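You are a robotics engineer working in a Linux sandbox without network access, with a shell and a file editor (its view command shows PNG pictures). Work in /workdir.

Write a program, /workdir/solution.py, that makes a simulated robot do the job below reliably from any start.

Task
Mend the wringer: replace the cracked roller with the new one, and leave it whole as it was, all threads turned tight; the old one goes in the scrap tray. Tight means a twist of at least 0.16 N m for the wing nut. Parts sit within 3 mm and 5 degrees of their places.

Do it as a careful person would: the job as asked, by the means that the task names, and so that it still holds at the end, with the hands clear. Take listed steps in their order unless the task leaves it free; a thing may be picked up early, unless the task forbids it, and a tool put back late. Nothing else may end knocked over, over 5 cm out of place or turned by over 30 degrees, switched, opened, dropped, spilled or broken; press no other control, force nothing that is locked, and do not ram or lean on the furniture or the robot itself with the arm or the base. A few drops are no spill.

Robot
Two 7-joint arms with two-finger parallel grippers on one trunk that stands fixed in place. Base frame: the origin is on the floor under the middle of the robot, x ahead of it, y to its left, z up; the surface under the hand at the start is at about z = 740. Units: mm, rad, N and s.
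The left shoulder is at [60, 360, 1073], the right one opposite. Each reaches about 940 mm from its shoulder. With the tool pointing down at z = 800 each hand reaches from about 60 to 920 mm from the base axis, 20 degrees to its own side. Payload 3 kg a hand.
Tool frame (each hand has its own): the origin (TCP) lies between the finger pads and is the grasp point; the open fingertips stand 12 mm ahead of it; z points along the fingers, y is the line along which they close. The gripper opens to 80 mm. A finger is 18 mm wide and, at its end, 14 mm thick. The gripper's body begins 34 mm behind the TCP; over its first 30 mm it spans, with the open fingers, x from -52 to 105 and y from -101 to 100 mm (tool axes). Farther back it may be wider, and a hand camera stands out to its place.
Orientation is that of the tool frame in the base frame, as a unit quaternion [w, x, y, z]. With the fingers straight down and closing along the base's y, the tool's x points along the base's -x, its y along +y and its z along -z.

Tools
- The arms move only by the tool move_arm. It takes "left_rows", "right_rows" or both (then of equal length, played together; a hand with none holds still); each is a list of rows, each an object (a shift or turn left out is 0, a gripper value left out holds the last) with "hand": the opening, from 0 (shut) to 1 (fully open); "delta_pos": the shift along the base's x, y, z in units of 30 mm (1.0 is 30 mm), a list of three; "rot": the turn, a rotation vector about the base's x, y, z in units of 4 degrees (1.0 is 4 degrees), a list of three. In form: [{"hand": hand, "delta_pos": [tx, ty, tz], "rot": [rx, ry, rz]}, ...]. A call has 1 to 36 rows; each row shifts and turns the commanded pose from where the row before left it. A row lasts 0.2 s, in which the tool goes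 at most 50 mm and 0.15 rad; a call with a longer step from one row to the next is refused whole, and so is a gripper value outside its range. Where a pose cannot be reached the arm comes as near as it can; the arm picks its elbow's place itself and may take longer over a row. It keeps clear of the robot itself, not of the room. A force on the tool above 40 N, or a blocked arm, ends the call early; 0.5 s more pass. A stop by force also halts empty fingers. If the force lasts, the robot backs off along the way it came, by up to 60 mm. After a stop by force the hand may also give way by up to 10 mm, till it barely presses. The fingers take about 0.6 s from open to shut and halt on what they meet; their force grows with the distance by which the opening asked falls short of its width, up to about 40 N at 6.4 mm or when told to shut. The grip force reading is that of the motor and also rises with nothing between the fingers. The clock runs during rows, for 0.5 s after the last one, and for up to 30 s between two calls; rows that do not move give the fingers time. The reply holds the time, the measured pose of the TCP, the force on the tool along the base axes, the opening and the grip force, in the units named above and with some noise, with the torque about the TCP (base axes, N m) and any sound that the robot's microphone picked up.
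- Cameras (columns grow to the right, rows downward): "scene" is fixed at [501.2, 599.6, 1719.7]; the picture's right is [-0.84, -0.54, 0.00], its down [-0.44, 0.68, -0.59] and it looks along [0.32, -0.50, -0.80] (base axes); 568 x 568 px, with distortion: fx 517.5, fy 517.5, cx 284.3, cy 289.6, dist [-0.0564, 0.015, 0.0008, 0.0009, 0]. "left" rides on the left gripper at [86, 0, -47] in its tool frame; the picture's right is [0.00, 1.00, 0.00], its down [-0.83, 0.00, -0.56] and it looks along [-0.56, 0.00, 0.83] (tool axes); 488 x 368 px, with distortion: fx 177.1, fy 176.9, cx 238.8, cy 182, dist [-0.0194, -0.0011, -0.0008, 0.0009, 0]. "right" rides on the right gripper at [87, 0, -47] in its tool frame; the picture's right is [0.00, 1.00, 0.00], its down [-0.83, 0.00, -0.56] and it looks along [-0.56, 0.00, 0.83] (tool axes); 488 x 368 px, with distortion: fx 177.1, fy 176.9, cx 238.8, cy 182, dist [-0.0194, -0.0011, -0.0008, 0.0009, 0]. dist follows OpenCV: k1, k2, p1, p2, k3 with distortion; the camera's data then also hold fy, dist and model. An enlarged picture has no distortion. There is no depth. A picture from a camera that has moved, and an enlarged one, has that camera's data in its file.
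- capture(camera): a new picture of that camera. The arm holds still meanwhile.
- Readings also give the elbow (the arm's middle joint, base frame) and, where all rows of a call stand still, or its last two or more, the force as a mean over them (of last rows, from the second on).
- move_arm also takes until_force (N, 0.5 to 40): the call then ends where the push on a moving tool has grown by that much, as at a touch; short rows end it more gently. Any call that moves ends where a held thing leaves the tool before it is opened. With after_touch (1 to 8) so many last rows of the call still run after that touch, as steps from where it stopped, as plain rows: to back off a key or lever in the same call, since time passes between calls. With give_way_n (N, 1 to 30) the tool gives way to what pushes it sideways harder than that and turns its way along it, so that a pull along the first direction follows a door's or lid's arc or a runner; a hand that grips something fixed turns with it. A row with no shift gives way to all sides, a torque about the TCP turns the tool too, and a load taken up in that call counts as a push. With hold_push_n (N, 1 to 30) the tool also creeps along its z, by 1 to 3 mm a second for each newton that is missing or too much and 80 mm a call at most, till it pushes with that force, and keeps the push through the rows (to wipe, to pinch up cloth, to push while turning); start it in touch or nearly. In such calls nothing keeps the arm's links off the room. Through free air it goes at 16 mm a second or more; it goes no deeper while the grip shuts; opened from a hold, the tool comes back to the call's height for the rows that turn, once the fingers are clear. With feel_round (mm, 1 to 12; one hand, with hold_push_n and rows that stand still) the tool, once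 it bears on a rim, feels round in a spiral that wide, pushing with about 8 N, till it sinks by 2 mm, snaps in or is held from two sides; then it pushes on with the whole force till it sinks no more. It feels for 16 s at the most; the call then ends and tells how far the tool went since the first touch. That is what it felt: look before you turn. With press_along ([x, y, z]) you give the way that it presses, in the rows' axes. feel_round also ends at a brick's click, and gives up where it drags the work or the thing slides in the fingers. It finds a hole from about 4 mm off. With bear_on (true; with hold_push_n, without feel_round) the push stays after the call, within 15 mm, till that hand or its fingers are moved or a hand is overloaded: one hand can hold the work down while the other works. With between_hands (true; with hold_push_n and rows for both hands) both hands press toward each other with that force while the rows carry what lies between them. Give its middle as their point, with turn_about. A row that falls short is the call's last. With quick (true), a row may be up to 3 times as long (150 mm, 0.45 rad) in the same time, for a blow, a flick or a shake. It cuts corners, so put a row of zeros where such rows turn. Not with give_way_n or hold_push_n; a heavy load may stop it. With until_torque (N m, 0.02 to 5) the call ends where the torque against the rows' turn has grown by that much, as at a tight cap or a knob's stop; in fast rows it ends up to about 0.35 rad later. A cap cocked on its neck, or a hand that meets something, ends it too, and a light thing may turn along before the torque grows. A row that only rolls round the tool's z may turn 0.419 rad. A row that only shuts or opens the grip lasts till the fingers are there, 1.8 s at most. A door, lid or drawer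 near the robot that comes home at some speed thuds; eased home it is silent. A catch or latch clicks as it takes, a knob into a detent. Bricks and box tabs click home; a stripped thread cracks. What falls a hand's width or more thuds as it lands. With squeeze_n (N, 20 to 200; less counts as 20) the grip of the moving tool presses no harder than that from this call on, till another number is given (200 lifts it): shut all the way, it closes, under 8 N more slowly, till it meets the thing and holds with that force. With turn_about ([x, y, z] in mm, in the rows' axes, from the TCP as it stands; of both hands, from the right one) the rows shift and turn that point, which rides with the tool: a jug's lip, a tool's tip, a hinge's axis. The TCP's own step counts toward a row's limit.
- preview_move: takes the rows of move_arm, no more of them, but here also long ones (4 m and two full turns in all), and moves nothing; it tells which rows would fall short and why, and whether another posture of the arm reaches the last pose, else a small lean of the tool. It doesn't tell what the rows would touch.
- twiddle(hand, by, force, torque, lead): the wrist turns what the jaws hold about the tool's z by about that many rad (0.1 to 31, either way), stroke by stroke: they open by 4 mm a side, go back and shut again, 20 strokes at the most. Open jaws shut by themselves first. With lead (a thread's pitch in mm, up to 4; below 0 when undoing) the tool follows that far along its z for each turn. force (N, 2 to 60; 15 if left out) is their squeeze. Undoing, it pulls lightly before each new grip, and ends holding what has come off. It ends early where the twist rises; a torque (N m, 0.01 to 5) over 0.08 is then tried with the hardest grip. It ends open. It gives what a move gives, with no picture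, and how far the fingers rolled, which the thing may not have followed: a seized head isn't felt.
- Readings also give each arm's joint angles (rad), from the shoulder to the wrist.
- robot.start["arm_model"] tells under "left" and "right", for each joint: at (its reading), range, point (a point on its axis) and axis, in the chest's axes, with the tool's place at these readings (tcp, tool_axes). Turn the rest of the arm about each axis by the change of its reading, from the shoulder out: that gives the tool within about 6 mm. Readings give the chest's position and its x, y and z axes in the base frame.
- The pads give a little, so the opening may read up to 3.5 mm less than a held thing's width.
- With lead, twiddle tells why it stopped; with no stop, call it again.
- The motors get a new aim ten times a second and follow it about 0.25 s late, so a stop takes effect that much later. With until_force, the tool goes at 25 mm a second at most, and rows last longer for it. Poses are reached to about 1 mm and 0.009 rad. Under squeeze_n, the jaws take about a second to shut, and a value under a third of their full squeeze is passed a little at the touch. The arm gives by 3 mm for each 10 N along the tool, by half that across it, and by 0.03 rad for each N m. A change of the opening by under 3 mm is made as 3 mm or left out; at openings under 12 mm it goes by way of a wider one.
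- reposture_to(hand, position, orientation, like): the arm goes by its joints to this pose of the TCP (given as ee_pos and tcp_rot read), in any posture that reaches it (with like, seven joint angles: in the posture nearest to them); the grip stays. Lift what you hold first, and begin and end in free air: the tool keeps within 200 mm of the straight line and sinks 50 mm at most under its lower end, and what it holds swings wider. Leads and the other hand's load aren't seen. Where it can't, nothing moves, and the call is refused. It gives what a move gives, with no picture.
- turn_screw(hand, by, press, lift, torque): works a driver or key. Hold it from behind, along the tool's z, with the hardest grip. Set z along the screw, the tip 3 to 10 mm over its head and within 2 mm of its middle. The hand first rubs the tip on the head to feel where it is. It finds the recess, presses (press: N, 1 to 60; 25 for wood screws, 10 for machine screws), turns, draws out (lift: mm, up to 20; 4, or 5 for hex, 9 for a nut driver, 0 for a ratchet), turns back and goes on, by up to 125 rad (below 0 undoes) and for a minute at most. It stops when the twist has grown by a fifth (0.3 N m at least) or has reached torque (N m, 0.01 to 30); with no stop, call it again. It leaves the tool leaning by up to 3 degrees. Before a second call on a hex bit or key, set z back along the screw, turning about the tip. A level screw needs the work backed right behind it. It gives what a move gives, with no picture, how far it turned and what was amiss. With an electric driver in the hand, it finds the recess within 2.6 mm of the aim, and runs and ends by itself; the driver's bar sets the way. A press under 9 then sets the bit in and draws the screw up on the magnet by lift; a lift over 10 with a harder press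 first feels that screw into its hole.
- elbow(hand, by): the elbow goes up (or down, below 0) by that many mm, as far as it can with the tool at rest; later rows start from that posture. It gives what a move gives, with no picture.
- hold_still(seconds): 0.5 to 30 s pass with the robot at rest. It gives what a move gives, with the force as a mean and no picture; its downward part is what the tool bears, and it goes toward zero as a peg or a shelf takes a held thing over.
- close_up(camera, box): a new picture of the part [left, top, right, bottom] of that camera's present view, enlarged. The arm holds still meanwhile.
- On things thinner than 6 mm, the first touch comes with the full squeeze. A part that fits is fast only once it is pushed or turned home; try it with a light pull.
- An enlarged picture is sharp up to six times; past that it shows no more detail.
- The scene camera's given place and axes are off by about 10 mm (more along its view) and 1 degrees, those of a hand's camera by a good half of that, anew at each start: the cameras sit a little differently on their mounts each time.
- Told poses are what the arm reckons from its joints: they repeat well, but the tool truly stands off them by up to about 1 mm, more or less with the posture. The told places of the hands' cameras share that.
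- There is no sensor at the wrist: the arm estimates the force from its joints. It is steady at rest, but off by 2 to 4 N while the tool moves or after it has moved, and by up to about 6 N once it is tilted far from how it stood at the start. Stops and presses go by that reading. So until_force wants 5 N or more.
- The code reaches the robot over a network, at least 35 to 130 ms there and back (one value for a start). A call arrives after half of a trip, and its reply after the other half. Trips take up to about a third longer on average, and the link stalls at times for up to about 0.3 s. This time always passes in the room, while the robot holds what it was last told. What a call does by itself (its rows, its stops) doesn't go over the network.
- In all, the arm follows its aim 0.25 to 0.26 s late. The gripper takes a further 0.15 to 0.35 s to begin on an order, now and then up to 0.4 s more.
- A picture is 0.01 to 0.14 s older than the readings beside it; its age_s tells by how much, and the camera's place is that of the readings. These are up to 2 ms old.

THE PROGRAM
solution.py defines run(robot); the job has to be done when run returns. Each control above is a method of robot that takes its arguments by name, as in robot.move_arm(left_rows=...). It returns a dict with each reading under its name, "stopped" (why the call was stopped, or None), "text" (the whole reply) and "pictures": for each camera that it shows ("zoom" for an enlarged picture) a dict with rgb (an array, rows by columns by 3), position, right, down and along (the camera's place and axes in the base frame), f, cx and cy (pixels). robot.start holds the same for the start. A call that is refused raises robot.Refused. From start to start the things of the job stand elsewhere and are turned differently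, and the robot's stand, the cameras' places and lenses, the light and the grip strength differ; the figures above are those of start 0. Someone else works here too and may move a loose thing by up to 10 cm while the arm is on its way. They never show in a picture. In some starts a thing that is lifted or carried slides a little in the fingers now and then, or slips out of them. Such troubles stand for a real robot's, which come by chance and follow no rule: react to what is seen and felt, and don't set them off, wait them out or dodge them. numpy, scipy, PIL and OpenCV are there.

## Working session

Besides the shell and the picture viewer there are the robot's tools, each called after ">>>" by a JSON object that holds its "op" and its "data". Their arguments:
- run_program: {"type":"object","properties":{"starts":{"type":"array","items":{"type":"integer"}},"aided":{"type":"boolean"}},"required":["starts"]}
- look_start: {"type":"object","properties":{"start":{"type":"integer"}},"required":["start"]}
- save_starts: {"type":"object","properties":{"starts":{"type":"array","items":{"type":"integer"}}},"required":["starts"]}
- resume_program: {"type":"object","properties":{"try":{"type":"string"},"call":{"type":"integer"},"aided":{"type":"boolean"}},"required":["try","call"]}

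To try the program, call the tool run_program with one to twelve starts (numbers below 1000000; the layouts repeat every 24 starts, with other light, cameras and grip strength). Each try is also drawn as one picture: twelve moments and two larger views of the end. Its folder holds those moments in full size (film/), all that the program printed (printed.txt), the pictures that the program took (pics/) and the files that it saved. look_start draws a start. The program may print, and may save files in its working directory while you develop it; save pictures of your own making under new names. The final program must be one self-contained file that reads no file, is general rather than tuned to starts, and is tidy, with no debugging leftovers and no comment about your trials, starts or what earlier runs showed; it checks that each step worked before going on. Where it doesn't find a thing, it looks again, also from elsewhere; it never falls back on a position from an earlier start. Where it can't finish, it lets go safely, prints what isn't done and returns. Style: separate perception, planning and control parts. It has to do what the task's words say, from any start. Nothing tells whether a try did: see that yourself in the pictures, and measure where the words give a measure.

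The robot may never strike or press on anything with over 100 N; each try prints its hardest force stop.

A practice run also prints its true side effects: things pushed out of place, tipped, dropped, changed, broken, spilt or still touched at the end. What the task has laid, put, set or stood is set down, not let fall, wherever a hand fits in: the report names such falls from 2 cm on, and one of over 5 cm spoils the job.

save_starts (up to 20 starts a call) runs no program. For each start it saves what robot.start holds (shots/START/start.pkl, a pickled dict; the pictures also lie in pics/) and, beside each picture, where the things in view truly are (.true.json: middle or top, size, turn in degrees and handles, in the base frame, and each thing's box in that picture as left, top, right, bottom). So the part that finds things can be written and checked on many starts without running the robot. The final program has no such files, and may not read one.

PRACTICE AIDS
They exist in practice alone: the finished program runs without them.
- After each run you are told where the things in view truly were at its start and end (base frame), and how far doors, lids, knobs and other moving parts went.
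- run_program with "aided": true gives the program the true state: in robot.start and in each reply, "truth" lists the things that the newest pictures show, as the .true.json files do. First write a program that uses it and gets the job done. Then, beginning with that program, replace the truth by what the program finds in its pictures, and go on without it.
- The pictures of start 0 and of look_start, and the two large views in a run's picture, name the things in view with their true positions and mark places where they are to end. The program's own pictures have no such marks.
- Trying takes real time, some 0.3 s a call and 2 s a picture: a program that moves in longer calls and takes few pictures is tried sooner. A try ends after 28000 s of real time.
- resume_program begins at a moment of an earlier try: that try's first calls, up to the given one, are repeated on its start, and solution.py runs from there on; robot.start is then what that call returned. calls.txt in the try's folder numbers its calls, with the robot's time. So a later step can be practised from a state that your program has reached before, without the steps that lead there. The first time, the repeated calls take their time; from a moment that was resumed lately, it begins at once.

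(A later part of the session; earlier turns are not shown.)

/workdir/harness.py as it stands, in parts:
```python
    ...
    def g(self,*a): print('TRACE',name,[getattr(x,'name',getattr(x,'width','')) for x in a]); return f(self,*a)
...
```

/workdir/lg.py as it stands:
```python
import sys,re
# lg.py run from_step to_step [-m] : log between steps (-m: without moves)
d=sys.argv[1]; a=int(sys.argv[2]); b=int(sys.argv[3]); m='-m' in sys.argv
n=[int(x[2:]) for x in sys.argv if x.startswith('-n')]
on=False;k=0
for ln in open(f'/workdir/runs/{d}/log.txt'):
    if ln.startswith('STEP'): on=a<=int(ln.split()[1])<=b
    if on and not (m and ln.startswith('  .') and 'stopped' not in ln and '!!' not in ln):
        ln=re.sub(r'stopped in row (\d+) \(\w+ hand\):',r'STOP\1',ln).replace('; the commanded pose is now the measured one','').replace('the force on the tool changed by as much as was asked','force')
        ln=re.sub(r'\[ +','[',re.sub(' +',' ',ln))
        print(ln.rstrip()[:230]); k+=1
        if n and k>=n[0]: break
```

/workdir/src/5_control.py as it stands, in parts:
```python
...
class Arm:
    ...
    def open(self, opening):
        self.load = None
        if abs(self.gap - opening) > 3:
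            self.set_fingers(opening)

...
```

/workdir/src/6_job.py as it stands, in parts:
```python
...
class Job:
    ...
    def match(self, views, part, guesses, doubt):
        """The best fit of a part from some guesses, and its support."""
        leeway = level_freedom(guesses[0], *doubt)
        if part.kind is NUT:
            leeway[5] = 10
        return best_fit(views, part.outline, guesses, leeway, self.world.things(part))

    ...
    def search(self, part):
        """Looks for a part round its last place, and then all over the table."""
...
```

```bash
cd /workdir; cat > /tmp/tug.py <<'E'
import re,glob,numpy as np
rows=[]
for f in sorted(glob.glob('runs/0[34][0-9]_start*/log.txt')):
    step=None;prev=None;pp=None
    L=open(f).read().split('\n')
    mv=[]
    for ln in L:
        if ln.startswith('STEP'): step=int(ln.split()[1])
        m=re.match(r'\s+\.(\d+) t(\d+) (\w) n(\d+) \[\s*([-\d.]+)\s+([-\d.]+)\s+([-\d.]+)\s*\] y([-\d.]+) F\[\s*([-\d.]+)\s+([-\d.]+)\s+([-\d.]+)\s*\] Tz([-\d.]+) g([\d.]+)',ln)
        if m: mv.append((step,int(m[1]),m[3],int(m[4]),float(m[7]),float(m[11]),float(m[13]),float(m[8]),float(m[5]),float(m[6])))
    for a,b,c in zip(mv,mv[1:],mv[2:]):
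        if b[0] in(1,2,9,10) and b[3]==2 and a[2]==b[2] and 14<b[6]<20 and 14<a[6]<20 and abs(a[7]-b[7])<3 and b[4]<945 and np.hypot(a[8]-b[8],a[9]-b[9])<3:
            rows.append((f[5:-8],b[0],b[1],a[3],a[4],b[4]-a[4],a[5],b[5]))
import collections
for steps in((1,2),(9,10)):
  for start in (True,False):
    r=[x for x in rows if x[1] in steps and (x[3]==35)==start]
    if not r: continue
    print(steps,start,len(r))
    h=collections.defaultdict(list)
    for x in r: h[round(x[5]*2)/2].append(x)
    for k in sorted(h): print('  rise',k,len(h[k]),'dF %.1f..%.1f'%(min(x[7]-x[6] for x in h[k]),max(x[7]-x[6] for x in h[k])),'F %.1f..%.1f'%(min(x[7] for x in h[k]),max(x[7] for x in h[k])),'z %.1f..%.1f'%(min(x[4] for x in h[k]),max(x[4] for x in h[k])), [(x[0],x[2]) for x in h[k]][:4] if len(h[k])<5 else '')
E
python3 /tmp/tug.py; python3 lg.py 044_start109 9 9 | cut -c1-170 | head -50
```

```text
(1, 2) True 4
  rise -1.0 1 dF -0.3..-0.3 F -0.4..-0.4 z 783.2..783.2 [('042_start124', 197)]
  rise 0.0 1 dF 0.3..0.3 F -0.4..-0.4 z 782.0..782.0 [('031_start76', 203)]
  rise 1.5 1 dF -0.3..-0.3 F 0.3..0.3 z 783.7..783.7 [('044_start111', 202)]
  rise 2.5 1 dF -0.6..-0.6 F 0.0..0.0 z 782.9..782.9 [('044_start110', 206)]
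(1, 2) False 432
  rise -14.5 1 dF -1.8..-1.8 F -1.3..-1.3 z 797.9..797.9 [('042_start131', 200)]
  rise -1.5 10 dF -1.9..1.3 F -1.3..1.3 z 782.8..788.9 
  rise -1.0 33 dF -1.5..1.6 F -2.1..1.9 z 781.4..784.5 
  rise -0.5 9 dF -1.2..1.6 F -0.2..1.4 z 782.2..788.1 
  rise 0.0 270 dF -10.9..2.0 F -13.2..2.9 z 781.9..934.0 
  rise 0.5 1 dF 0.2..0.2 F 0.5..0.5 z 783.8..783.8 [('031_start91', 199)]
  rise 1.5 1 dF -0.3..-0.3 F -1.5..-1.5 z 783.8..783.8 [('044_start113', 116)]
  rise 2.0 3 dF -4.8..-0.6 F -0.4..0.5 z 782.5..932.5 [('031_start85', 118), ('031_start92', 122), ('034_start30', 199)]
  rise 2.5 2 dF -0.5..1.1 F 0.2..0.4 z 784.0..931.4 [('037_start100', 196), ('044_start108', 201)]
  rise 3.0 16 dF -3.9..1.3 F -1.7..0.9 z 931.7..933.7 
  rise 3.5 30 dF -2.2..1.0 F -2.8..1.4 z 783.4..933.8 
  rise 4.0 44 dF -2.9..1.1 F -3.0..2.6 z 930.1..934.1 
  rise 4.5 12 dF -2.5..1.0 F -2.4..1.7 z 931.0..933.7 
(9, 10) True 89
  rise 0.0 84 dF -9.6..-4.5 F -13.4..-4.1 z 932.1..937.5 
  rise 2.5 1 dF -3.4..-3.4 F -1.2..-1.2 z 935.7..935.7 [('044_start109', 364)]
  rise 3.0 4 dF -3.4..0.4 F -1.3..0.1 z 934.1..935.9 [('037_start100', 383), ('037_start100', 392), ('042_start123', 370), ('044_start114', 561)]
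(9, 10) False 86
  rise 0.0 85 dF -9.8..0.0 F -10.9..-0.3 z 784.5..929.4 
  rise 1.0 1 dF -0.8..-0.8 F -0.9..-0.9 z 757.8..757.8 [('037_start103', 429)]
STEP 9 screw on the left wing nut call 348 t=608.4
 .349 t613 r n17 [559.8 -399.1 1090.5] y-0.0 F[0.3 1.5 0.9] Tz-0.04 g55.2 j7=-0.07
 .350 t615 l n1 [718.9 98.1 980.2] y-90.0 F[-0.5 0.3 0. ] Tz0.07 g39.6 j7=-1.00
 .351 t618 l n11 [604.1 272.3 821.6] y-60.5 F[-1.1 -0.6 -0.6] Tz0.03 g39.6 j7=-0.67
 fit66 confirm nut q=0.96 [603.7 272.4 749.3|-60.2 p0.1 r-0.5] from [604.2 272.3 749.4|-60.3 p-0.1 r-0.1] n1 0.1s
 .353 t619 l n4 [603.6 272.1 783.5] y-60.5 F[0.5 -0.3 -1. ] Tz0.16 g39.6 j7=-0.63
 .354 t623 l n14 [604. 272.3 752.2] y-60.2 F[-1.7 0.9 1. ] Tz0.02 g39.6 j7=-0.61 STOP14 force; the commanded pose now lies on the row's line, as far along as t
 .355 t624 l n2 [603.2 272.8 753.4] y-60.2 F[-1.8 0.1 0.7] Tz0.02 g39.6 j7=-0.61
 .356 t625 l n1 [603.2 272.8 753.4] y-60.2 F[-1.6 0.1 0.6] Tz0.04 g17.0 j7=-0.61
 .357 t628 l n12 [602.8 272.9 777.7] y-60.2 F[-1.2 0.3 -1.2] Tz-0.13 g17.0 j7=-0.63
 fit67 inspect_grip nut q=0.93 [603.3 271.0 774.4|-60.4 p0.4 r-0.5] from [603.6 272.0 773.7|-60.3 p0.1 r-0.6] n3 0.5s
 .359 t637 l n34 [718. 231.9 952.7] y78.8 F[-1.1 -0.3 -1.1] Tz0.07 g17.0 j7=1.56
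 fit68 inspect_grip nut q=0.98 [718.4 232.4 949.5|78.6 p-0.3 r-0.2] from [718.5 232.5 949.4|78.6 p0.1 r-0.3] n3 0.4s
 .361 t638 l n2 [717.9 232. 952.5] y79.3 F[-1.6 -0.6 -1.1] Tz0.01 g17.0 j7=1.57
 .362 t641 l n14 [718.2 231.3 935.1] y79.3 F[-0.3 0.8 -1.7] Tz0.05 g16.1 j7=1.57 STOP9 force; the commanded pose now lies on the row's line, as far along as th
 .363 t648 l n35 [720.4 232. 935.7] y168.7 F[-1.4 -0.9 2.2] Tz-0.03 g16.1 j7=-2.83
 .364 t649 l n2 [720.5 232.4 938.1] y168.9 F[-1.5 -0.8 -1.2] Tz-0.10 g16.1 j7=-2.84
 .365 t650 l n1 [720.5 232.4 935.3] y168.9 F[-1.9 -0.5 2.7] Tz0.00 g16.1 j7=-2.83
 .366 t651 l n1 [720.5 232.2 934.4] y168.9 F[-0.5 0.3 0.1] Tz0.07 g54.1 j7=-2.83
 .367 t653 l n4 [720.1 231.8 974.2] y168.9 F[-0.7 2.6 -0.8] Tz-0.01 g54.1 j7=-2.86 !!heard: thud
 .368 t655 l n9 [719.1 232.6 983.6] y-146.0 F[-1.5 0. -0.1] Tz0.01 g54.1 j7=-2.13
 .370 t657 l n8 [719.2 232.6 984.2] y34.6 F[-0.4 -0.3 -0.8] Tz0.04 g54.1 j7=0.85
 fit69 take_hold nut q=0.23 [719.7 231.7 930.2|-145.9 p0.2 r0.1] from [719.2 232.5 932.0|168.7 p0.0 r0.0] n6 1.3s
Setback (screw on the left wing nut): the left wing nut is not seen on its stud.
 .373 t661 l n9 [646.8 229.2 982.9] y-0.0 F[-0.7 0.7 -1.4] Tz0.00 g54.1 j7=0.26
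 fit70 sightings nut q=0.13 [725.4 230.3 924.1|75.5 p-1.6 r1.1] from [720.5 233.3 925.1|89.9 p0.0 r0.1] n1 0.1s
 fit71 sightings nut q=0.14 [714.6 238.4 932.3|84.7 p3.9 r0.8] from [720.5 233.3 932.1|89.9 p0.0 r0.1] n1 0.1s
 fit72 sightings nut q=0.12 [721.0 234.8 924.9|149.6 p-0.7 r0.1] from [720.5 233.3 925.1|149.9 p0.1 r-0.0] n1 0.1s
 fit73 sightings nut q=0.16 [716.1 235.4 930.8|155.6 p5.0 r1.0] from [720.5 233.3 932.1|149.9 p0.1 r-0.0] n1 0.2s
 fit74 sightings nut q=0.20 [723.8 240.2 925.5|-160.1 p0.1 r-0.4] from [720.5 233.3 925.1|-150.1 p0.0 r-0.1] n1 0.1s
 fit75 sightings nut q=0.14 [715.2 236.4 935.3|-176.8 p-0.3 r-1.2] from [720.5 233.3 932.1|-150.1 p0.0 r-0.1] n1 0.1s
 .377 t667 l n14 [703.4 303.4 982.6] y-80.1 F[-0.9 0.6 -1.4] Tz0.06 g54.1 j7=-1.09
 fit76 sightings nut q=0.28 [703.8 238.9 922.4|68.2 p0.3 r0.6] from [720.5 233.3 925.1|89.9 p0.0 r0.1] n1 0.2s
 fit77 sightings nut q=0.40 [703.1 250.4 934.0|90.2 p1.4 r-4.3] from [720.5 233.3 932.1|89.9 p0.0 r0.1] n1 0.2s
 fit78 sightings nut q=0.29 [706.3 234.3 922.5|133.4 p7.0 r1.7] from [720.5 233.3 925.1|149.9 p0.1 r-0.0] n1 0.1s
 fit79 sightings nut q=0.26 [709.5 245.0 928.4|135.9 p8.9 r1.8] from [720.5 233.3 932.1|149.9 p0.1 r-0.0] n1 0.1s
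 fit80 sightings nut q=0.24 [710.8 245.6 923.2|-148.3 p1.1 r-1.3] from [720.5 233.3 925.1|-150.1 p0.0 r-0.1] n1 0.1s
 fit81 sightings nut q=0.27 [710.4 250.0 932.8|-145.1 p-4.9 r-0.9] from [720.5 233.3 932.1|-150.1 p0.0 r-0.1] n1 0.1s
 .381 t672 l n14 [607.6 426.6 983. ] y0.1 F[-0.8 1.4 0. ] Tz0.03 g54.1 j7=-0.07
 fit82 sightings nut q=0.20 [704.5 240.6 922.5|112.3 p4.0 r-1.5] from [720.5 233.3 925.1|89.9 p0.0 r0.1] n1 0.1s
 fit83 sightings nut q=0.07 [719.1 233.8 932.2|83.2 p0.5 r0.2] from [720.5 233.3 932.1|89.9 p0.0 r0.1] n1 0.1s
 fit84 sightings nut q=0.18 [724.6 239.5 923.1|161.9 p0.9 r-0.0] from [720.5 233.3 925.1|149.9 p0.1 r-0.0] n1 0.1s
 fit85 sightings nut q=0.10 [720.9 234.8 932.0|157.9 p-0.4 r0.1] from [720.5 233.3 932.1|149.9 p0.1 r-0.0] n1 0.1s
 fit86 sightings nut q=0.13 [723.9 241.1 923.8|-159.2 p-0.2 r-1.3] from [720.5 233.3 925.1|-150.1 p0.0 r-0.1] n1 0.1s
 fit87 sightings nut q=0.10 [728.0 253.3 931.3|-139.9 p-1.2 r-0.4] from [720.5 233.3 932.1|-150.1 p0.0 r-0.1] n1 0.1s
 .384 t676 l n6 [559.3 399.9 1090.1] y0.1 F[0.2 0.6 -0.8] Tz0.09 g54.1 j7=-0.07
 .386 t679 r n14 [673.8 -297.5 984.1] y80.1 F[-2. -0.5 -2.9] Tz-0.25 g55.2 j7=-1.17
 fit88 sightings nut q=0.34 [608.0 -176.2 749.8|-96.6 p1.7 r-1.1] from [624.0 -182.5 749.9|120.0 p0.0 r0.0] n6 0.4s
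 fit89 sightings nut q=0.41 [613.4 -155.7 748.6|59.8 p-28.8 r61.2] from [624.0 -182.5 747.9|120.0 p0.0 r90.0] n12 0.9s
 fit90 sightings nut q=0.41 [604.6 -174.1 747.8|-92.4 p3.8 r57.7] from [624.0 -182.5 746.6|120.0 p0.0 r58.0] n12 0.7s
```

```bash
cd /workdir; cat > /tmp/th.py <<'E'
import re,glob,sys,numpy as np
pat=sys.argv[1] if len(sys.argv)>1 else 'runs/0[34][0-9]_start*/log.txt'
for f in sorted(glob.glob(pat)):
    step=None;mv=[];fit=None
    for ln in open(f):
        if ln.startswith('STEP'): step=int(ln.split()[1])
        m=re.match(r'\s+fit\d+ inspect_grip nut q=([\d.]+) \[(.*?)\] from \[(.*?)\]',ln)
        if m: fit=(m[1],m[2],m[3])
        m=re.match(r'\s+\.(\d+) t(\d+) (\w) n(\d+) \[\s*([-\d.]+)\s+([-\d.]+)\s+([-\d.]+)\s*\] y([-\d.]+) F\[\s*([-\d.]+)\s+([-\d.]+)\s+([-\d.]+)\s*\] Tz([-\d.]+) g([\d.]+) j7=\S+ (.*)',ln)
        if m: mv.append(dict(s=step,c=int(m[1]),a=m[3],n=int(m[4]),x=float(m[5]),y=float(m[6]),z=float(m[7]),F=[float(m[i]) for i in(9,10,11)],g=float(m[13]),st=m[14],fit=fit))
    for h,a,b,c in zip(mv,mv[1:],mv[2:],mv[3:]):
        if b['s'] in(9,10) and b['n']==35 and 14<b['g']<20 and 925<b['z']<945 and a['n']<20:
            row=re.search(r'row (\d+)',a['st'])
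            print(f[5:-8],b['s'],a['c'],'hover %.1f touch %.1f row %s F%s g %.1f>%.1f>%.1f end %.1f dxy %.1f %.1f rise %.1f'%(h['z'],a['z'],row and row[1],a['F'],h['g'],a['g'],b['g'],b['z'],b['x']-a['x'],b['y']-a['y'],c['z']-b['z']),a['fit'][0],a['fit'][1].split('|')[1],'BAD' if c['z']-b['z']>1 else '')
E
python3 /tmp/th.py
```

```text
031_start74 9 373 hover 955.5 touch 935.4 row 8 F[-0.2, -0.5, 0.6] g 17.2>17.2>17.2 end 934.1 dxy -1.5 1.5 rise 0.0 0.93 75.6 p-0.5 r-0.0 
031_start74 10 424 hover 952.8 touch 934.7 row 7 F[0.3, 1.1, 1.2] g 17.2>15.8>15.8 end 933.8 dxy -0.6 0.2 rise 0.0 0.96 -159.6 p0.6 r-0.5 
031_start76 9 366 hover 953.5 touch 933.7 row 7 F[1.1, 0.1, -1.4] g 17.0>17.0>17.0 end 933.1 dxy 1.2 0.6 rise 0.0 0.94 72.0 p0.2 r-0.4 
031_start76 10 422 hover 952.5 touch 934.7 row 6 F[-4.3, -0.4, 0.5] g 17.0>17.0>17.0 end 933.7 dxy -0.8 0.4 rise 0.0 0.97 -162.9 p0.7 r-0.4 
031_start82 9 375 hover 954.7 touch 935.0 row 7 F[-0.2, 0.6, 1.5] g 17.2>17.2>17.2 end 933.8 dxy 1.4 2.4 rise 0.0 0.94 75.5 p-0.0 r-0.1 
031_start82 10 426 hover 953.0 touch 934.8 row 6 F[-1.1, -0.6, 1.1] g 17.2>16.2>16.2 end 934.1 dxy -1.6 0.5 rise 0.0 0.98 20.8 p0.4 r-0.0 
031_start85 9 366 hover 953.8 touch 933.8 row 7 F[0.2, -1.2, 1.4] g 17.0>16.8>16.8 end 933.2 dxy 1.1 0.8 rise 0.0 0.95 78.9 p-0.4 r0.3 
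031_start85 10 423 hover 952.5 touch 935.0 row 6 F[-2.4, -1.7, 3.7] g 16.6>16.6>16.0 end 933.6 dxy -1.5 0.2 rise 0.0 0.96 13.5 p-0.2 r0.2 
031_start87 9 360 hover 953.7 touch 935.0 row 7 F[4.9, 1.1, 1.8] g 16.9>16.9>16.9 end 933.8 dxy 0.2 0.1 rise 0.0 0.95 74.8 p-0.5 r-0.2 
031_start87 10 417 hover 954.2 touch 935.2 row 7 F[-1.2, 0.8, -2.0] g 16.9>16.9>16.9 end 934.5 dxy -1.1 0.5 rise 0.0 0.98 22.2 p-0.1 r-0.2 
031_start88 9 383 hover 952.7 touch 933.9 row 7 F[0.7, -1.6, 1.8] g 17.0>17.0>17.0 end 932.8 dxy -0.3 -0.3 rise 0.0 0.97 68.2 p-0.2 r0.4 
031_start88 10 435 hover 954.2 touch 935.2 row 6 F[-4.3, -1.9, 2.4] g 17.0>17.0>17.0 end 934.0 dxy -0.2 0.1 rise 0.1 0.98 14.5 p-0.0 r0.5 
031_start90 9 361 hover 953.2 touch 934.2 row 7 F[-0.3, -1.3, 4.2] g 17.3>17.3>17.3 end 933.6 dxy 0.9 0.2 rise 0.0 0.97 67.2 p-0.0 r0.1 
031_start90 10 417 hover 953.1 touch 935.0 row 6 F[0.0, 0.4, 1.2] g 17.3>16.9>17.3 end 934.1 dxy 0.5 0.0 rise 0.1 0.97 13.7 p0.3 r0.3 
031_start91 9 363 hover 954.4 touch 934.2 row 7 F[0.7, 2.1, 1.4] g 17.1>17.1>17.1 end 933.1 dxy 1.3 1.4 rise 0.0 0.95 68.0 p0.2 r0.1 
031_start91 10 415 hover 953.2 touch 934.9 row 6 F[-2.7, -0.4, 1.2] g 17.1>17.1>17.1 end 933.9 dxy 1.4 -0.6 rise 0.0 0.98 13.5 p-0.1 r-0.2 
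031_start92 9 370 hover 952.2 touch 934.2 row 7 F[-2.1, 3.9, 2.5] g 16.7>16.7>16.1 end 933.1 dxy 0.8 -1.0 rise 0.1 0.95 72.7 p0.1 r-0.0 
031_start92 10 431 hover 953.7 touch 934.3 row 7 F[0.6, 1.5, 2.0] g 17.2>17.2>17.2 end 933.0 dxy -1.2 -1.6 rise 0.0 0.91 -169.7 p0.2 r-0.1 
031_start94 9 368 hover 953.2 touch 935.5 row 6 F[-0.3, -1.9, 0.9] g 17.0>16.1>16.1 end 935.1 dxy 2.1 1.1 rise 0.0 0.93 67.0 p0.4 r-0.3 
031_start94 10 435 hover 955.2 touch 934.6 row 7 F[0.2, 0.9, 0.2] g 17.0>16.8>16.1 end 933.7 dxy -0.8 1.6 rise 0.0 0.98 22.7 p-0.1 r-0.2 
031_start95 9 373 hover 955.3 touch 935.0 row 7 F[0.5, -0.3, 0.6] g 17.1>16.3>16.0 end 934.1 dxy 1.2 0.3 rise 0.1 0.95 66.6 p0.2 r0.3 
031_start95 10 425 hover 952.3 touch 935.2 row 6 F[-2.9, -2.7, 2.2] g 17.1>17.1>17.1 end 934.7 dxy 1.0 -0.5 rise 0.0 0.90 14.5 p0.2 r-0.3 
037_start100 9 381 hover 952.8 touch 934.0 row 9 F[0.0, -0.9, 2.5] g 17.0>16.0>16.0 end 934.1 dxy -0.3 0.1 rise 2.8 0.96 72.3 p0.1 r0.0 BAD
037_start100 9 390 hover 952.8 touch 933.9 row 7 F[2.0, -1.3, -4.3] g 16.0>16.0>16.0 end 935.4 dxy 4.7 6.1 rise 3.0 0.98 48.1 p-1.4 r-0.1 BAD
037_start100 9 397 hover 953.8 touch 934.0 row 10 F[-0.6, -0.5, 1.9] g 16.0>16.0>16.0 end 933.2 dxy 7.9 4.0 rise 0.0 0.98 49.4 p-0.1 r-0.1 
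037_start100 10 459 hover 954.6 touch 935.6 row 9 F[-0.5, 1.5, 0.7] g 17.0>17.0>17.0 end 934.4 dxy -1.8 1.1 rise 0.0 0.98 17.8 p-0.1 r-0.1 
037_start101 9 367 hover 954.6 touch 935.2 row 9 F[0.5, -1.1, 0.3] g 17.2>17.2>17.1 end 934.7 dxy 1.4 1.7 rise 0.0 0.96 74.5 p-0.0 r-0.2 
037_start101 10 429 hover 954.5 touch 935.4 row 9 F[1.1, -0.1, 2.0] g 17.1>17.1>17.1 end 934.3 dxy -1.7 -0.2 rise 0.0 0.97 22.6 p0.1 r-0.3 
037_start103 9 454 hover 955.2 touch 935.6 row 8 F[-0.2, -0.5, 0.2] g 17.0>17.0>17.0 end 934.7 dxy 0.6 0.0 rise 0.1 0.97 -118.0 p0.0 r0.6 
037_start103 10 506 hover 953.2 touch 935.2 row 7 F[-1.5, -1.1, 1.3] g 17.0>17.0>17.0 end 934.0 dxy -1.7 0.8 rise 0.0 0.95 10.2 p-0.3 r-0.0 
037_start105 9 356 hover 954.2 touch 934.3 row 10 F[0.1, 1.9, 0.5] g 17.1>17.1>17.1 end 934.3 dxy 1.0 1.4 rise 0.0 0.94 67.3 p0.9 r-0.4 
037_start105 10 413 hover 953.3 touch 934.7 row 7 F[0.1, -0.3, 2.7] g 17.1>17.1>17.1 end 933.6 dxy 0.1 0.4 rise 0.0 0.97 14.3 p0.5 r0.0 
037_start106 9 409 hover 955.4 touch 934.5 row 10 F[0.9, -0.6, -0.4] g 17.1>17.1>17.1 end 934.0 dxy 0.8 2.1 rise 0.1 0.96 -104.3 p0.8 r-0.0 
037_start106 10 446 hover 951.3 touch 935.0 row 6 F[0.3, 0.6, 1.0] g 17.1>17.1>17.1 end 934.0 dxy 0.6 0.3 rise 0.0 0.97 20.7 p-0.4 r-0.3 
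037_start107 9 424 hover 953.1 touch 935.6 row 7 F[-1.9, -0.1, 1.3] g 17.0>17.0>16.7 end 933.0 dxy 1.5 0.9 rise 0.0 0.98 -108.9 p-0.0 r0.0 
037_start107 10 466 hover 952.8 touch 935.4 row 7 F[-0.2, 0.6, 0.6] g 17.0>17.0>17.0 end 934.1 dxy -1.3 -1.3 rise 0.1 0.95 18.4 p-0.0 r-0.1 
037_start96 9 378 hover 952.9 touch 934.2 row 9 F[0.1, -0.3, -0.6] g 17.2>17.0>17.2 end 933.4 dxy 0.6 0.4 rise 0.0 0.94 -107.4 p0.7 r-0.2 
037_start96 10 435 hover 952.4 touch 934.6 row 7 F[-0.3, -0.5, 1.5] g 17.0>17.0>17.0 end 933.5 dxy 0.7 -2.7 rise 0.0 0.97 16.8 p-0.6 r-0.1 
037_start97 9 374 hover 953.1 touch 934.3 row 7 F[-0.1, -1.3, -0.7] g 17.3>17.3>17.3 end 933.5 dxy 0.6 0.6 rise 0.0 0.94 70.4 p-0.5 r0.1 
037_start97 10 429 hover 953.3 touch 934.9 row 7 F[1.1, 0.5, 2.1] g 16.9>16.9>16.2 end 934.1 dxy -3.2 1.0 rise 0.1 0.97 -170.2 p0.4 r0.5 
037_start98 9 358 hover 953.7 touch 936.6 row 8 F[2.2, 1.0, 1.9] g 17.3>17.3>17.3 end 935.5 dxy -0.4 -0.2 rise 0.0 0.95 76.1 p0.5 r1.0 
037_start98 10 425 hover 954.2 touch 934.7 row 8 F[-0.4, 0.9, 0.7] g 17.3>17.3>17.3 end 934.1 dxy -1.0 0.3 rise 0.0 0.98 20.8 p0.2 r-0.1 
037_start99 9 373 hover 953.5 touch 935.2 row 8 F[3.4, 0.6, 4.0] g 17.2>17.2>17.2 end 934.0 dxy 0.9 0.9 rise 0.0 0.94 71.0 p0.0 r-0.2 
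037_start99 10 440 hover 954.4 touch 935.5 row 8 F[0.1, -0.4, 1.5] g 17.2>16.0>16.0 end 934.3 dxy -0.9 0.5 rise 0.0 0.98 18.1 p-0.0 r-0.2 
042_start120 9 395 hover 953.8 touch 935.2 row 7 F[0.2, 0.0, 1.8] g 17.1>17.1>17.1 end 934.4 dxy 0.4 0.2 rise 0.0 0.94 72.6 p-0.0 r-0.1 
042_start120 10 452 hover 952.5 touch 934.8 row 7 F[0.9, 0.3, 0.2] g 17.1>17.1>17.1 end 933.9 dxy -0.5 -1.2 rise 0.0 0.97 17.6 p-0.1 r0.1 
042_start121 9 356 hover 952.9 touch 935.4 row 7 F[1.6, -1.3, 1.4] g 16.9>16.7>16.0 end 934.6 dxy 0.2 -0.6 rise 0.0 0.96 71.3 p-0.2 r0.3 
042_start121 10 417 hover 954.8 touch 935.3 row 9 F[0.5, 0.6, 0.4] g 16.9>16.9>16.9 end 934.1 dxy 0.2 -2.3 rise 0.1 0.95 -161.3 p-0.1 r-0.3 
042_start123 9 368 hover 954.0 touch 936.1 row 8 F[3.0, 0.0, 1.6] g 17.1>16.0>16.0 end 935.9 dxy 1.1 1.0 rise 3.1 0.98 71.2 p-0.7 r-0.5 BAD
042_start123 9 377 hover 954.7 touch 935.2 row 8 F[3.7, -1.0, 0.4] g 16.0>16.0>16.0 end 934.2 dxy 3.2 0.4 rise 0.0 0.97 95.7 p-3.3 r1.5 
042_start123 10 429 hover 953.4 touch 935.6 row 7 F[-1.2, -2.2, 0.5] g 16.9>16.9>16.9 end 934.4 dxy -0.5 0.2 rise 0.0 0.98 18.0 p-0.3 r0.2 
042_start124 9 406 hover 952.6 touch 933.4 row 8 F[-1.7, 5.2, 0.2] g 16.9>16.9>16.9 end 932.2 dxy 0.8 0.3 rise 0.0 0.97 -107.8 p0.1 r0.1 
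042_start124 10 481 hover 951.9 touch 934.6 row 7 F[-0.4, -0.2, 0.8] g 16.9>16.6>15.8 end 933.8 dxy -0.3 1.3 rise 0.0 0.97 8.3 p-0.0 r-0.1 
042_start125 9 460 hover 955.7 touch 936.3 row 7 F[-1.9, 3.5, 2.3] g 16.8>16.2>15.8 end 935.6 dxy 2.6 1.2 rise 0.0 0.96 -114.7 p0.2 r-0.1 
042_start125 10 507 hover 952.7 touch 934.4 row 8 F[3.7, -0.9, 1.2] g 17.2>15.8>15.8 end 933.4 dxy -0.2 -0.2 rise 0.1 0.98 23.2 p0.1 r-0.7 
042_start126 9 373 hover 954.7 touch 936.7 row 9 F[0.0, 3.3, 0.9] g 17.0>17.0>17.0 end 935.4 dxy 0.5 0.6 rise 0.0 0.97 76.4 p0.1 r1.4 
042_start126 10 435 hover 952.9 touch 935.1 row 7 F[1.3, -0.4, 0.9] g 17.0>17.0>17.0 end 934.1 dxy 0.3 0.0 rise 0.0 0.98 20.5 p-0.3 r0.2 
042_start127 9 362 hover 953.9 touch 935.6 row 9 F[1.8, -0.1, -1.6] g 17.0>16.8>16.0 end 934.5 dxy 2.5 1.1 rise 0.0 0.98 67.5 p-0.6 r-0.2 
042_start127 10 419 hover 954.5 touch 935.2 row 8 F[2.5, -2.2, -0.1] g 17.0>17.0>16.8 end 934.2 dxy -0.2 0.0 rise 0.0 0.98 15.4 p-0.1 r-0.0 
042_start128 9 403 hover 953.8 touch 934.6 row 8 F[-0.3, 2.0, 0.7] g 17.0>17.0>16.8 end 934.0 dxy 0.0 2.0 rise 0.1 0.95 70.9 p-0.0 r-0.3 
042_start128 10 460 hover 953.8 touch 935.9 row 8 F[0.6, 0.3, 2.1] g 16.8>16.8>17.0 end 934.5 dxy -1.1 -0.5 rise 0.0 0.97 17.9 p-0.7 r0.1 
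042_start129 9 366 hover 953.9 touch 935.1 row 10 F[-0.1, -0.7, -1.8] g 17.1>17.1>17.1 end 934.1 dxy 2.1 2.2 rise 0.0 0.93 66.5 p0.7 r0.2 
042_start129 10 435 hover 953.1 touch 935.3 row 8 F[-0.7, 0.1, 1.7] g 17.1>17.1>17.1 end 933.8 dxy -2.7 -0.6 rise 0.0 0.99 14.2 p0.1 r0.3 
042_start130 9 359 hover 953.6 touch 934.9 row 7 F[-0.7, -0.9, 0.6] g 17.2>17.2>17.2 end 933.9 dxy 1.2 1.5 rise 0.0 0.97 76.1 p-0.5 r-0.2 
042_start130 10 421 hover 953.7 touch 935.0 row 7 F[2.2, -0.9, -1.6] g 17.2>17.2>17.2 end 934.0 dxy -1.0 0.3 rise 0.1 0.98 21.0 p0.6 r0.1 
042_start131 9 360 hover 954.1 touch 935.6 row 7 F[-1.4, 0.5, 1.8] g 17.1>16.9>16.9 end 934.5 dxy 0.3 -0.2 rise 0.0 0.98 70.8 p-0.6 r0.2 
042_start131 10 416 hover 952.2 touch 933.1 row 9 F[1.0, -0.4, -1.3] g 17.1>17.1>17.1 end 932.1 dxy -0.9 -1.4 rise 0.1 0.94 18.2 p-0.3 r0.2 
044_start108 9 360 hover 953.2 touch 935.1 row 7 F[0.4, -0.2, 1.7] g 17.0>17.0>17.0 end 934.3 dxy -1.0 -0.8 rise 0.0 0.95 75.6 p0.0 r-0.2 
044_start108 10 440 hover 954.1 touch 935.9 row 7 F[0.8, -0.1, 1.1] g 17.0>17.0>17.0 end 934.0 dxy -2.8 0.8 rise 0.1 0.98 21.0 p-0.3 r-0.1 
044_start109 9 362 hover 952.5 touch 935.1 row 9 F[-0.3, 0.8, -1.7] g 17.0>16.1>16.1 end 935.7 dxy 2.2 0.7 rise 2.4 0.98 78.6 p-0.3 r-0.2 BAD
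044_start110 9 424 hover 953.5 touch 934.7 row 8 F[0.0, -1.3, -3.0] g 17.1>16.1>16.1 end 933.5 dxy 0.6 0.2 rise 0.1 0.93 64.0 p0.1 r-0.1 
044_start110 10 470 hover 952.2 touch 934.0 row 7 F[-2.1, 0.2, 0.2] g 17.1>16.1>16.1 end 933.2 dxy 1.4 -1.3 rise 0.0 0.96 -162.8 p0.0 r-0.2 
044_start111 9 377 hover 957.7 touch 938.0 row 8 F[0.1, -0.2, 2.0] g 16.1>16.1>16.1 end 937.5 dxy 1.5 2.0 rise 0.0 0.96 53.4 p-0.1 r0.2 
044_start111 10 434 hover 954.5 touch 935.0 row 7 F[-0.4, 1.7, -0.6] g 17.1>16.1>16.1 end 934.2 dxy -0.2 0.3 rise 0.0 0.94 22.0 p-0.0 r0.4 
044_start112 9 444 hover 953.0 touch 934.7 row 10 F[-1.0, 0.2, 0.1] g 17.4>17.4>17.4 end 933.6 dxy 0.1 1.9 rise 0.0 0.91 67.3 p-0.1 r-0.6 
044_start112 10 506 hover 952.8 touch 934.2 row 8 F[0.5, -1.3, 2.1] g 17.4>17.4>17.4 end 933.1 dxy -1.4 -0.9 rise 0.0 0.97 14.3 p0.4 r-0.1 
044_start113 9 389 hover 954.3 touch 935.2 row 9 F[-0.6, 0.9, -2.7] g 17.1>16.1>16.1 end 934.6 dxy 1.3 1.0 rise 0.1 0.95 63.4 p-0.1 r0.2 
044_start113 10 440 hover 953.0 touch 935.1 row 8 F[-0.1, -0.3, -0.4] g 17.2>17.2>17.2 end 933.9 dxy -2.1 -0.2 rise 0.0 0.96 -170.0 p0.3 r-0.2 
044_start114 9 463 hover 953.2 touch 935.4 row 7 F[1.5, 0.2, 1.0] g 17.0>17.0>17.0 end 934.5 dxy 0.2 0.4 rise 0.0 0.96 67.2 p-0.0 r-0.1 
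044_start114 10 559 hover 952.7 touch 935.0 row 9 F[0.1, 2.7, -0.1] g 17.0>17.2>17.2 end 934.9 dxy -2.1 -1.5 rise 3.0 0.95 14.6 p0.6 r-0.1 BAD
044_start114 10 567 hover 955.2 touch 935.7 row 9 F[0.5, 2.0, -0.8] g 16.9>16.9>16.8 end 935.4 dxy -1.9 -0.9 rise 0.0 0.93 7.7 p-0.4 r-0.3 
044_start116 9 381 hover 952.8 touch 935.1 row 8 F[-1.5, 0.1, -0.5] g 17.3>16.1>16.1 end 934.3 dxy 0.9 0.3 rise 0.0 0.97 64.0 p0.3 r-0.3 
044_start116 10 442 hover 953.1 touch 935.1 row 8 F[-0.6, 0.9, -0.4] g 17.3>16.1>16.1 end 933.6 dxy -2.8 1.7 rise 0.0 0.98 -170.0 p-0.6 r0.2 
044_start117 9 387 hover 953.3 touch 934.3 row 7 F[1.2, 2.1, 2.6] g 17.0>17.0>17.0 end 933.2 dxy -1.1 -0.3 rise 0.0 0.98 64.0 p0.2 r-0.1 
044_start117 10 467 hover 954.0 touch 935.0 row 7 F[-2.1, 0.9, 0.9] g 17.0>17.0>17.0 end 934.0 dxy -0.6 0.7 rise 0.0 0.97 11.1 p-0.4 r0.2 
044_start118 9 360 hover 953.3 touch 934.1 row 8 F[2.6, 1.0, 0.8] g 17.0>17.0>17.0 end 933.3 dxy 0.6 0.2 rise 0.1 0.92 66.6 p-0.0 r0.0 
044_start118 10 417 hover 954.0 touch 935.4 row 8 F[2.2, 2.5, 0.4] g 16.9>16.0>16.0 end 933.7 dxy -0.3 -0.4 rise 0.0 0.98 20.2 p0.2 r0.0 
044_start119 9 485 hover 953.3 touch 935.2 row 7 F[-1.3, -1.5, -0.3] g 17.0>17.0>17.0 end 934.0 dxy 0.4 0.0 rise 0.0 0.97 66.9 p0.2 r-0.3 
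044_start119 10 553 hover 951.9 touch 934.4 row 7 F[2.4, -1.1, -0.9] g 17.0>17.0>17.0 end 933.5 dxy 1.3 -0.9 rise 0.0 0.96 14.5 p-0.3 r0.4 
```

```bash
cd /workdir; python3 lg.py 044_start111 9 9 | cut -c1-260 | sed -n 8,30p; grep -n "40 N\|above 40" runs/0[34]*_start*/log.txt | cut -c1-260 | head -20; grep -c . runs/044_start118/log.txt; grep -B6 -A6 "Setback" runs/044_start118/log.txt | cut -c1-260 | head -60
```

```text
 .364 t640 l n2 [605.2 173.5 753.6] y-27.0 F[0.5 0.4 0.7] Tz0.12 g40.0 j7=-0.13
 .365 t642 l n1 [605.2 173.5 753.5] y-27.0 F[0.7 0.7 0.5] Tz0.12 g17.2 j7=-0.13
 .366 t644 l n12 [605.1 174. 777.8] y-27.0 F[-0.3 -1.7 0.4] Tz-0.08 g17.2 j7=-0.13
 fit69 inspect_grip nut q=0.95 [605.0 173.4 775.3|-27.4 p0.5 r-0.4] from [604.4 174.0 775.2|-27.3 p-0.1 r-0.1] n3 0.5s
 .368 t651 l n24 [718.1 184.2 954. ] y75.0 F[0.6 0.4 1.4] Tz-0.09 g17.2 j7=1.46
 fit70 inspect_grip nut q=0.98 [717.3 184.8 951.1|74.7 p-0.4 r-0.2] from [717.3 184.8 951.2|74.5 p0.1 r-0.3] n3 0.4s
 .370 t653 l n2 [718.9 183.8 953.6] y75.0 F[0.2 -0.3 0.8] Tz-0.13 g17.2 j7=1.47
 .371 t654 l n14 [719.9 183.8 936.3] y74.8 F[0.6 -0.6 -0.8] Tz-0.13 g16.1 j7=1.46 STOP6 the force on the tool passed its limit at 40 N (the readings are from after the stop); the commanded pose is now the mea
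Setback (screw on the left wing nut): STOP6 the force on the tool passed its limit at 40 N (the readings are from after the stop).
 .372 t656 l n4 [719.5 184.1 967.6] y75.0 F[0.3 0.5 2.6] Tz-0.04 g16.1 j7=1.48
 .373 t657 r n1 [559.9 -399.6 1089. ] y-0.0 F[-1.7 -1.3 2.4] Tz0.09 g53.8 j7=-0.07
 .374 t658 l n4 [719. 183.8 954.8] y75.0 F[-1.2 0.4 0.4] Tz0.03 g16.1 j7=1.47
 fit71 inspect_grip nut q=0.96 [718.8 185.6 949.6|53.4 p-0.1 r0.2] from [718.4 184.4 952.2|74.7 p0.0 r0.3] n3 0.4s
 .376 t660 l n4 [719.8 182.4 957.7] y96.2 F[0.1 -1.3 1. ] Tz0.00 g16.1 j7=1.82
 .377 t663 l n14 [720.3 182.6 938. ] y96.6 F[0.1 -0.2 2. ] Tz-0.08 g16.1 j7=1.82 STOP8 force; the commanded pose now lies on the row's line, as far along as th
 .378 t670 l n35 [721.8 184.6 937.5] y-173.6 F[6. 1.1 -0.7] Tz0.04 g16.1 j7=-2.59
 .379 t671 l n2 [721.8 184.6 937.5] y-173.6 F[7.8 0.9 -6.1] Tz0.03 g16.1 j7=-2.59
 .380 t672 l n1 [721.8 184.6 937.5] y-173.6 F[6.2 1.5 -1. ] Tz0.05 g16.1 j7=-2.59
 .381 t674 l n1 [721.9 184.7 937.5] y-173.7 F[0.9 0.5 1.3] Tz0.02 g54.0 j7=-2.59
 .382 t675 l n4 [720.5 183.7 977.5] y-173.7 F[-0.1 0.2 0.1] Tz0.01 g54.0 j7=-2.61
 .383 t677 l n7 [718.5 183.9 985.9] y-150.0 F[0.4 -1.8 1.6] Tz0.03 g54.0 j7=-2.22
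 .385 t679 l n8 [718.9 183.9 985.5] y30.3 F[1.5 0.3 2.4] Tz0.00 g54.0 j7=0.77
 fit72 take_hold nut q=0.98 [719.3 184.0 932.3|164.4 p0.2 r-0.3] from [719.2 184.2 932.0|164.9 p0.0 r0.0] n6 1.4s
runs/034_start30/log.txt:120:  .119 t197 l n11 [652.2 167.  752.7] y-7.9 F[-0.3 -1.1  1.9] Tz0.17 g16.1 j7=0.33 stopped in row 10 (left hand): the force on the tool passed its limit at 40 N (the readings are from after the stop); the commanded pose is now the 
runs/034_start30/log.txt:121:Setback (take off the left wing nut): stopped in row 10 (left hand): the force on the tool passed its limit at 40 N (the readings are from after the stop); the commanded pose is now the measured one.
runs/044_start111/log.txt:368:  .371 t654 l n14 [719.9 183.8 936.3] y74.8 F[ 0.6 -0.6 -0.8] Tz-0.13 g16.1 j7=1.46 stopped in row 6 (left hand): the force on the tool passed its limit at 40 N (the readings are from after the stop); the commanded pose is now the
runs/044_start111/log.txt:369:Setback (screw on the left wing nut): stopped in row 6 (left hand): the force on the tool passed its limit at 40 N (the readings are from after the stop); the commanded pose is now the measured one.
runs/044_start118/log.txt:410:  .412 t749 r n14 [ 719.4 -182.7  936.9] y-164.9 F[0.5 0.2 1.5] Tz-0.01 g16.9 j7=-2.95 stopped in row 6 (right hand): the force on the tool passed its limit at 40 N (the readings are from after the stop); the commanded pose is now
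runs/044_start118/log.txt:411:Setback (screw on the right wing nut): stopped in row 6 (right hand): the force on the tool passed its limit at 40 N (the readings are from after the stop); the commanded pose is now the measured one.
563
  fit71 inspect_grip nut q=0.95 [603.8 -148.2 774.4|165.0 p-0.5 r-0.3] from [603.1 -147.7 773.9|164.9 p0.0 r-0.3] n3 0.4s
  .408 t744 r n36 [ 673.8 -185.1  949.5] y-165.1 F[ 0.1  1.2 -0.6] Tz0.10 g17.0 j7=-2.94 
  .409 t746 r n4 [ 719.7 -185.7  952.5] y-165.2 F[ 1.5 -0.5  0.1] Tz-0.18 g17.0 j7=-2.96 
  fit72 inspect_grip nut q=0.98 [718.8 -186.4 949.4|15.0 p-0.8 r-0.1] from [718.9 -186.5 949.4|15.0 p-0.5 r0.1] n3 0.4s
  .411 t747 r n2 [ 719.8 -184.2  953.6] y-165.2 F[-0.5 -0.2 -0.8] Tz-0.08 g17.0 j7=-2.96 
  .412 t749 r n14 [ 719.4 -182.7  936.9] y-164.9 F[0.5 0.2 1.5] Tz-0.01 g16.9 j7=-2.95 stopped in row 6 (right hand): the force on the tool passed its limit at 40 N (the readings are from after the stop); the commanded pose is now the me
Setback (screw on the right wing nut): stopped in row 6 (right hand): the force on the tool passed its limit at 40 N (the readings are from after the stop); the commanded pose is now the measured one.
  .413 t750 r n4 [ 718.8 -182.2  966.4] y-164.9 F[ 3.1 -0.6 -0.2] Tz-0.12 g16.9 j7=-2.96 
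  .414 t752 r n4 [ 720.7 -183.4  953.6] y-165.1 F[0.5 1.4 2.7] Tz-0.14 g16.9 j7=-2.95 
  fit73 inspect_grip nut q=0.98 [719.8 -183.9 949.8|20.2 p0.2 r0.0] from [719.9 -183.9 950.1|15.2 p-0.3 r-0.1] n3 0.4s
  .416 t753 r n2 [ 720.6 -182.9  954. ] y-170.1 F[2.6 1.1 0.3] Tz0.02 g16.9 j7=-2.87 
  .417 t756 r n14 [ 720.6 -182.5  935.4] y-170.1 F[2.2 2.5 0.4] Tz0.19 g16.0 j7=-2.86 stopped in row 8 (right hand): the force on the tool changed by as much as was asked; the commanded pose now lies on the row's line, as far along as t
  .418 t763 r n35 [ 720.3 -182.9  933.7] y-80.3 F[ 1.2  1.6 -1.7] Tz0.05 g16.0 j7=1.55 
```

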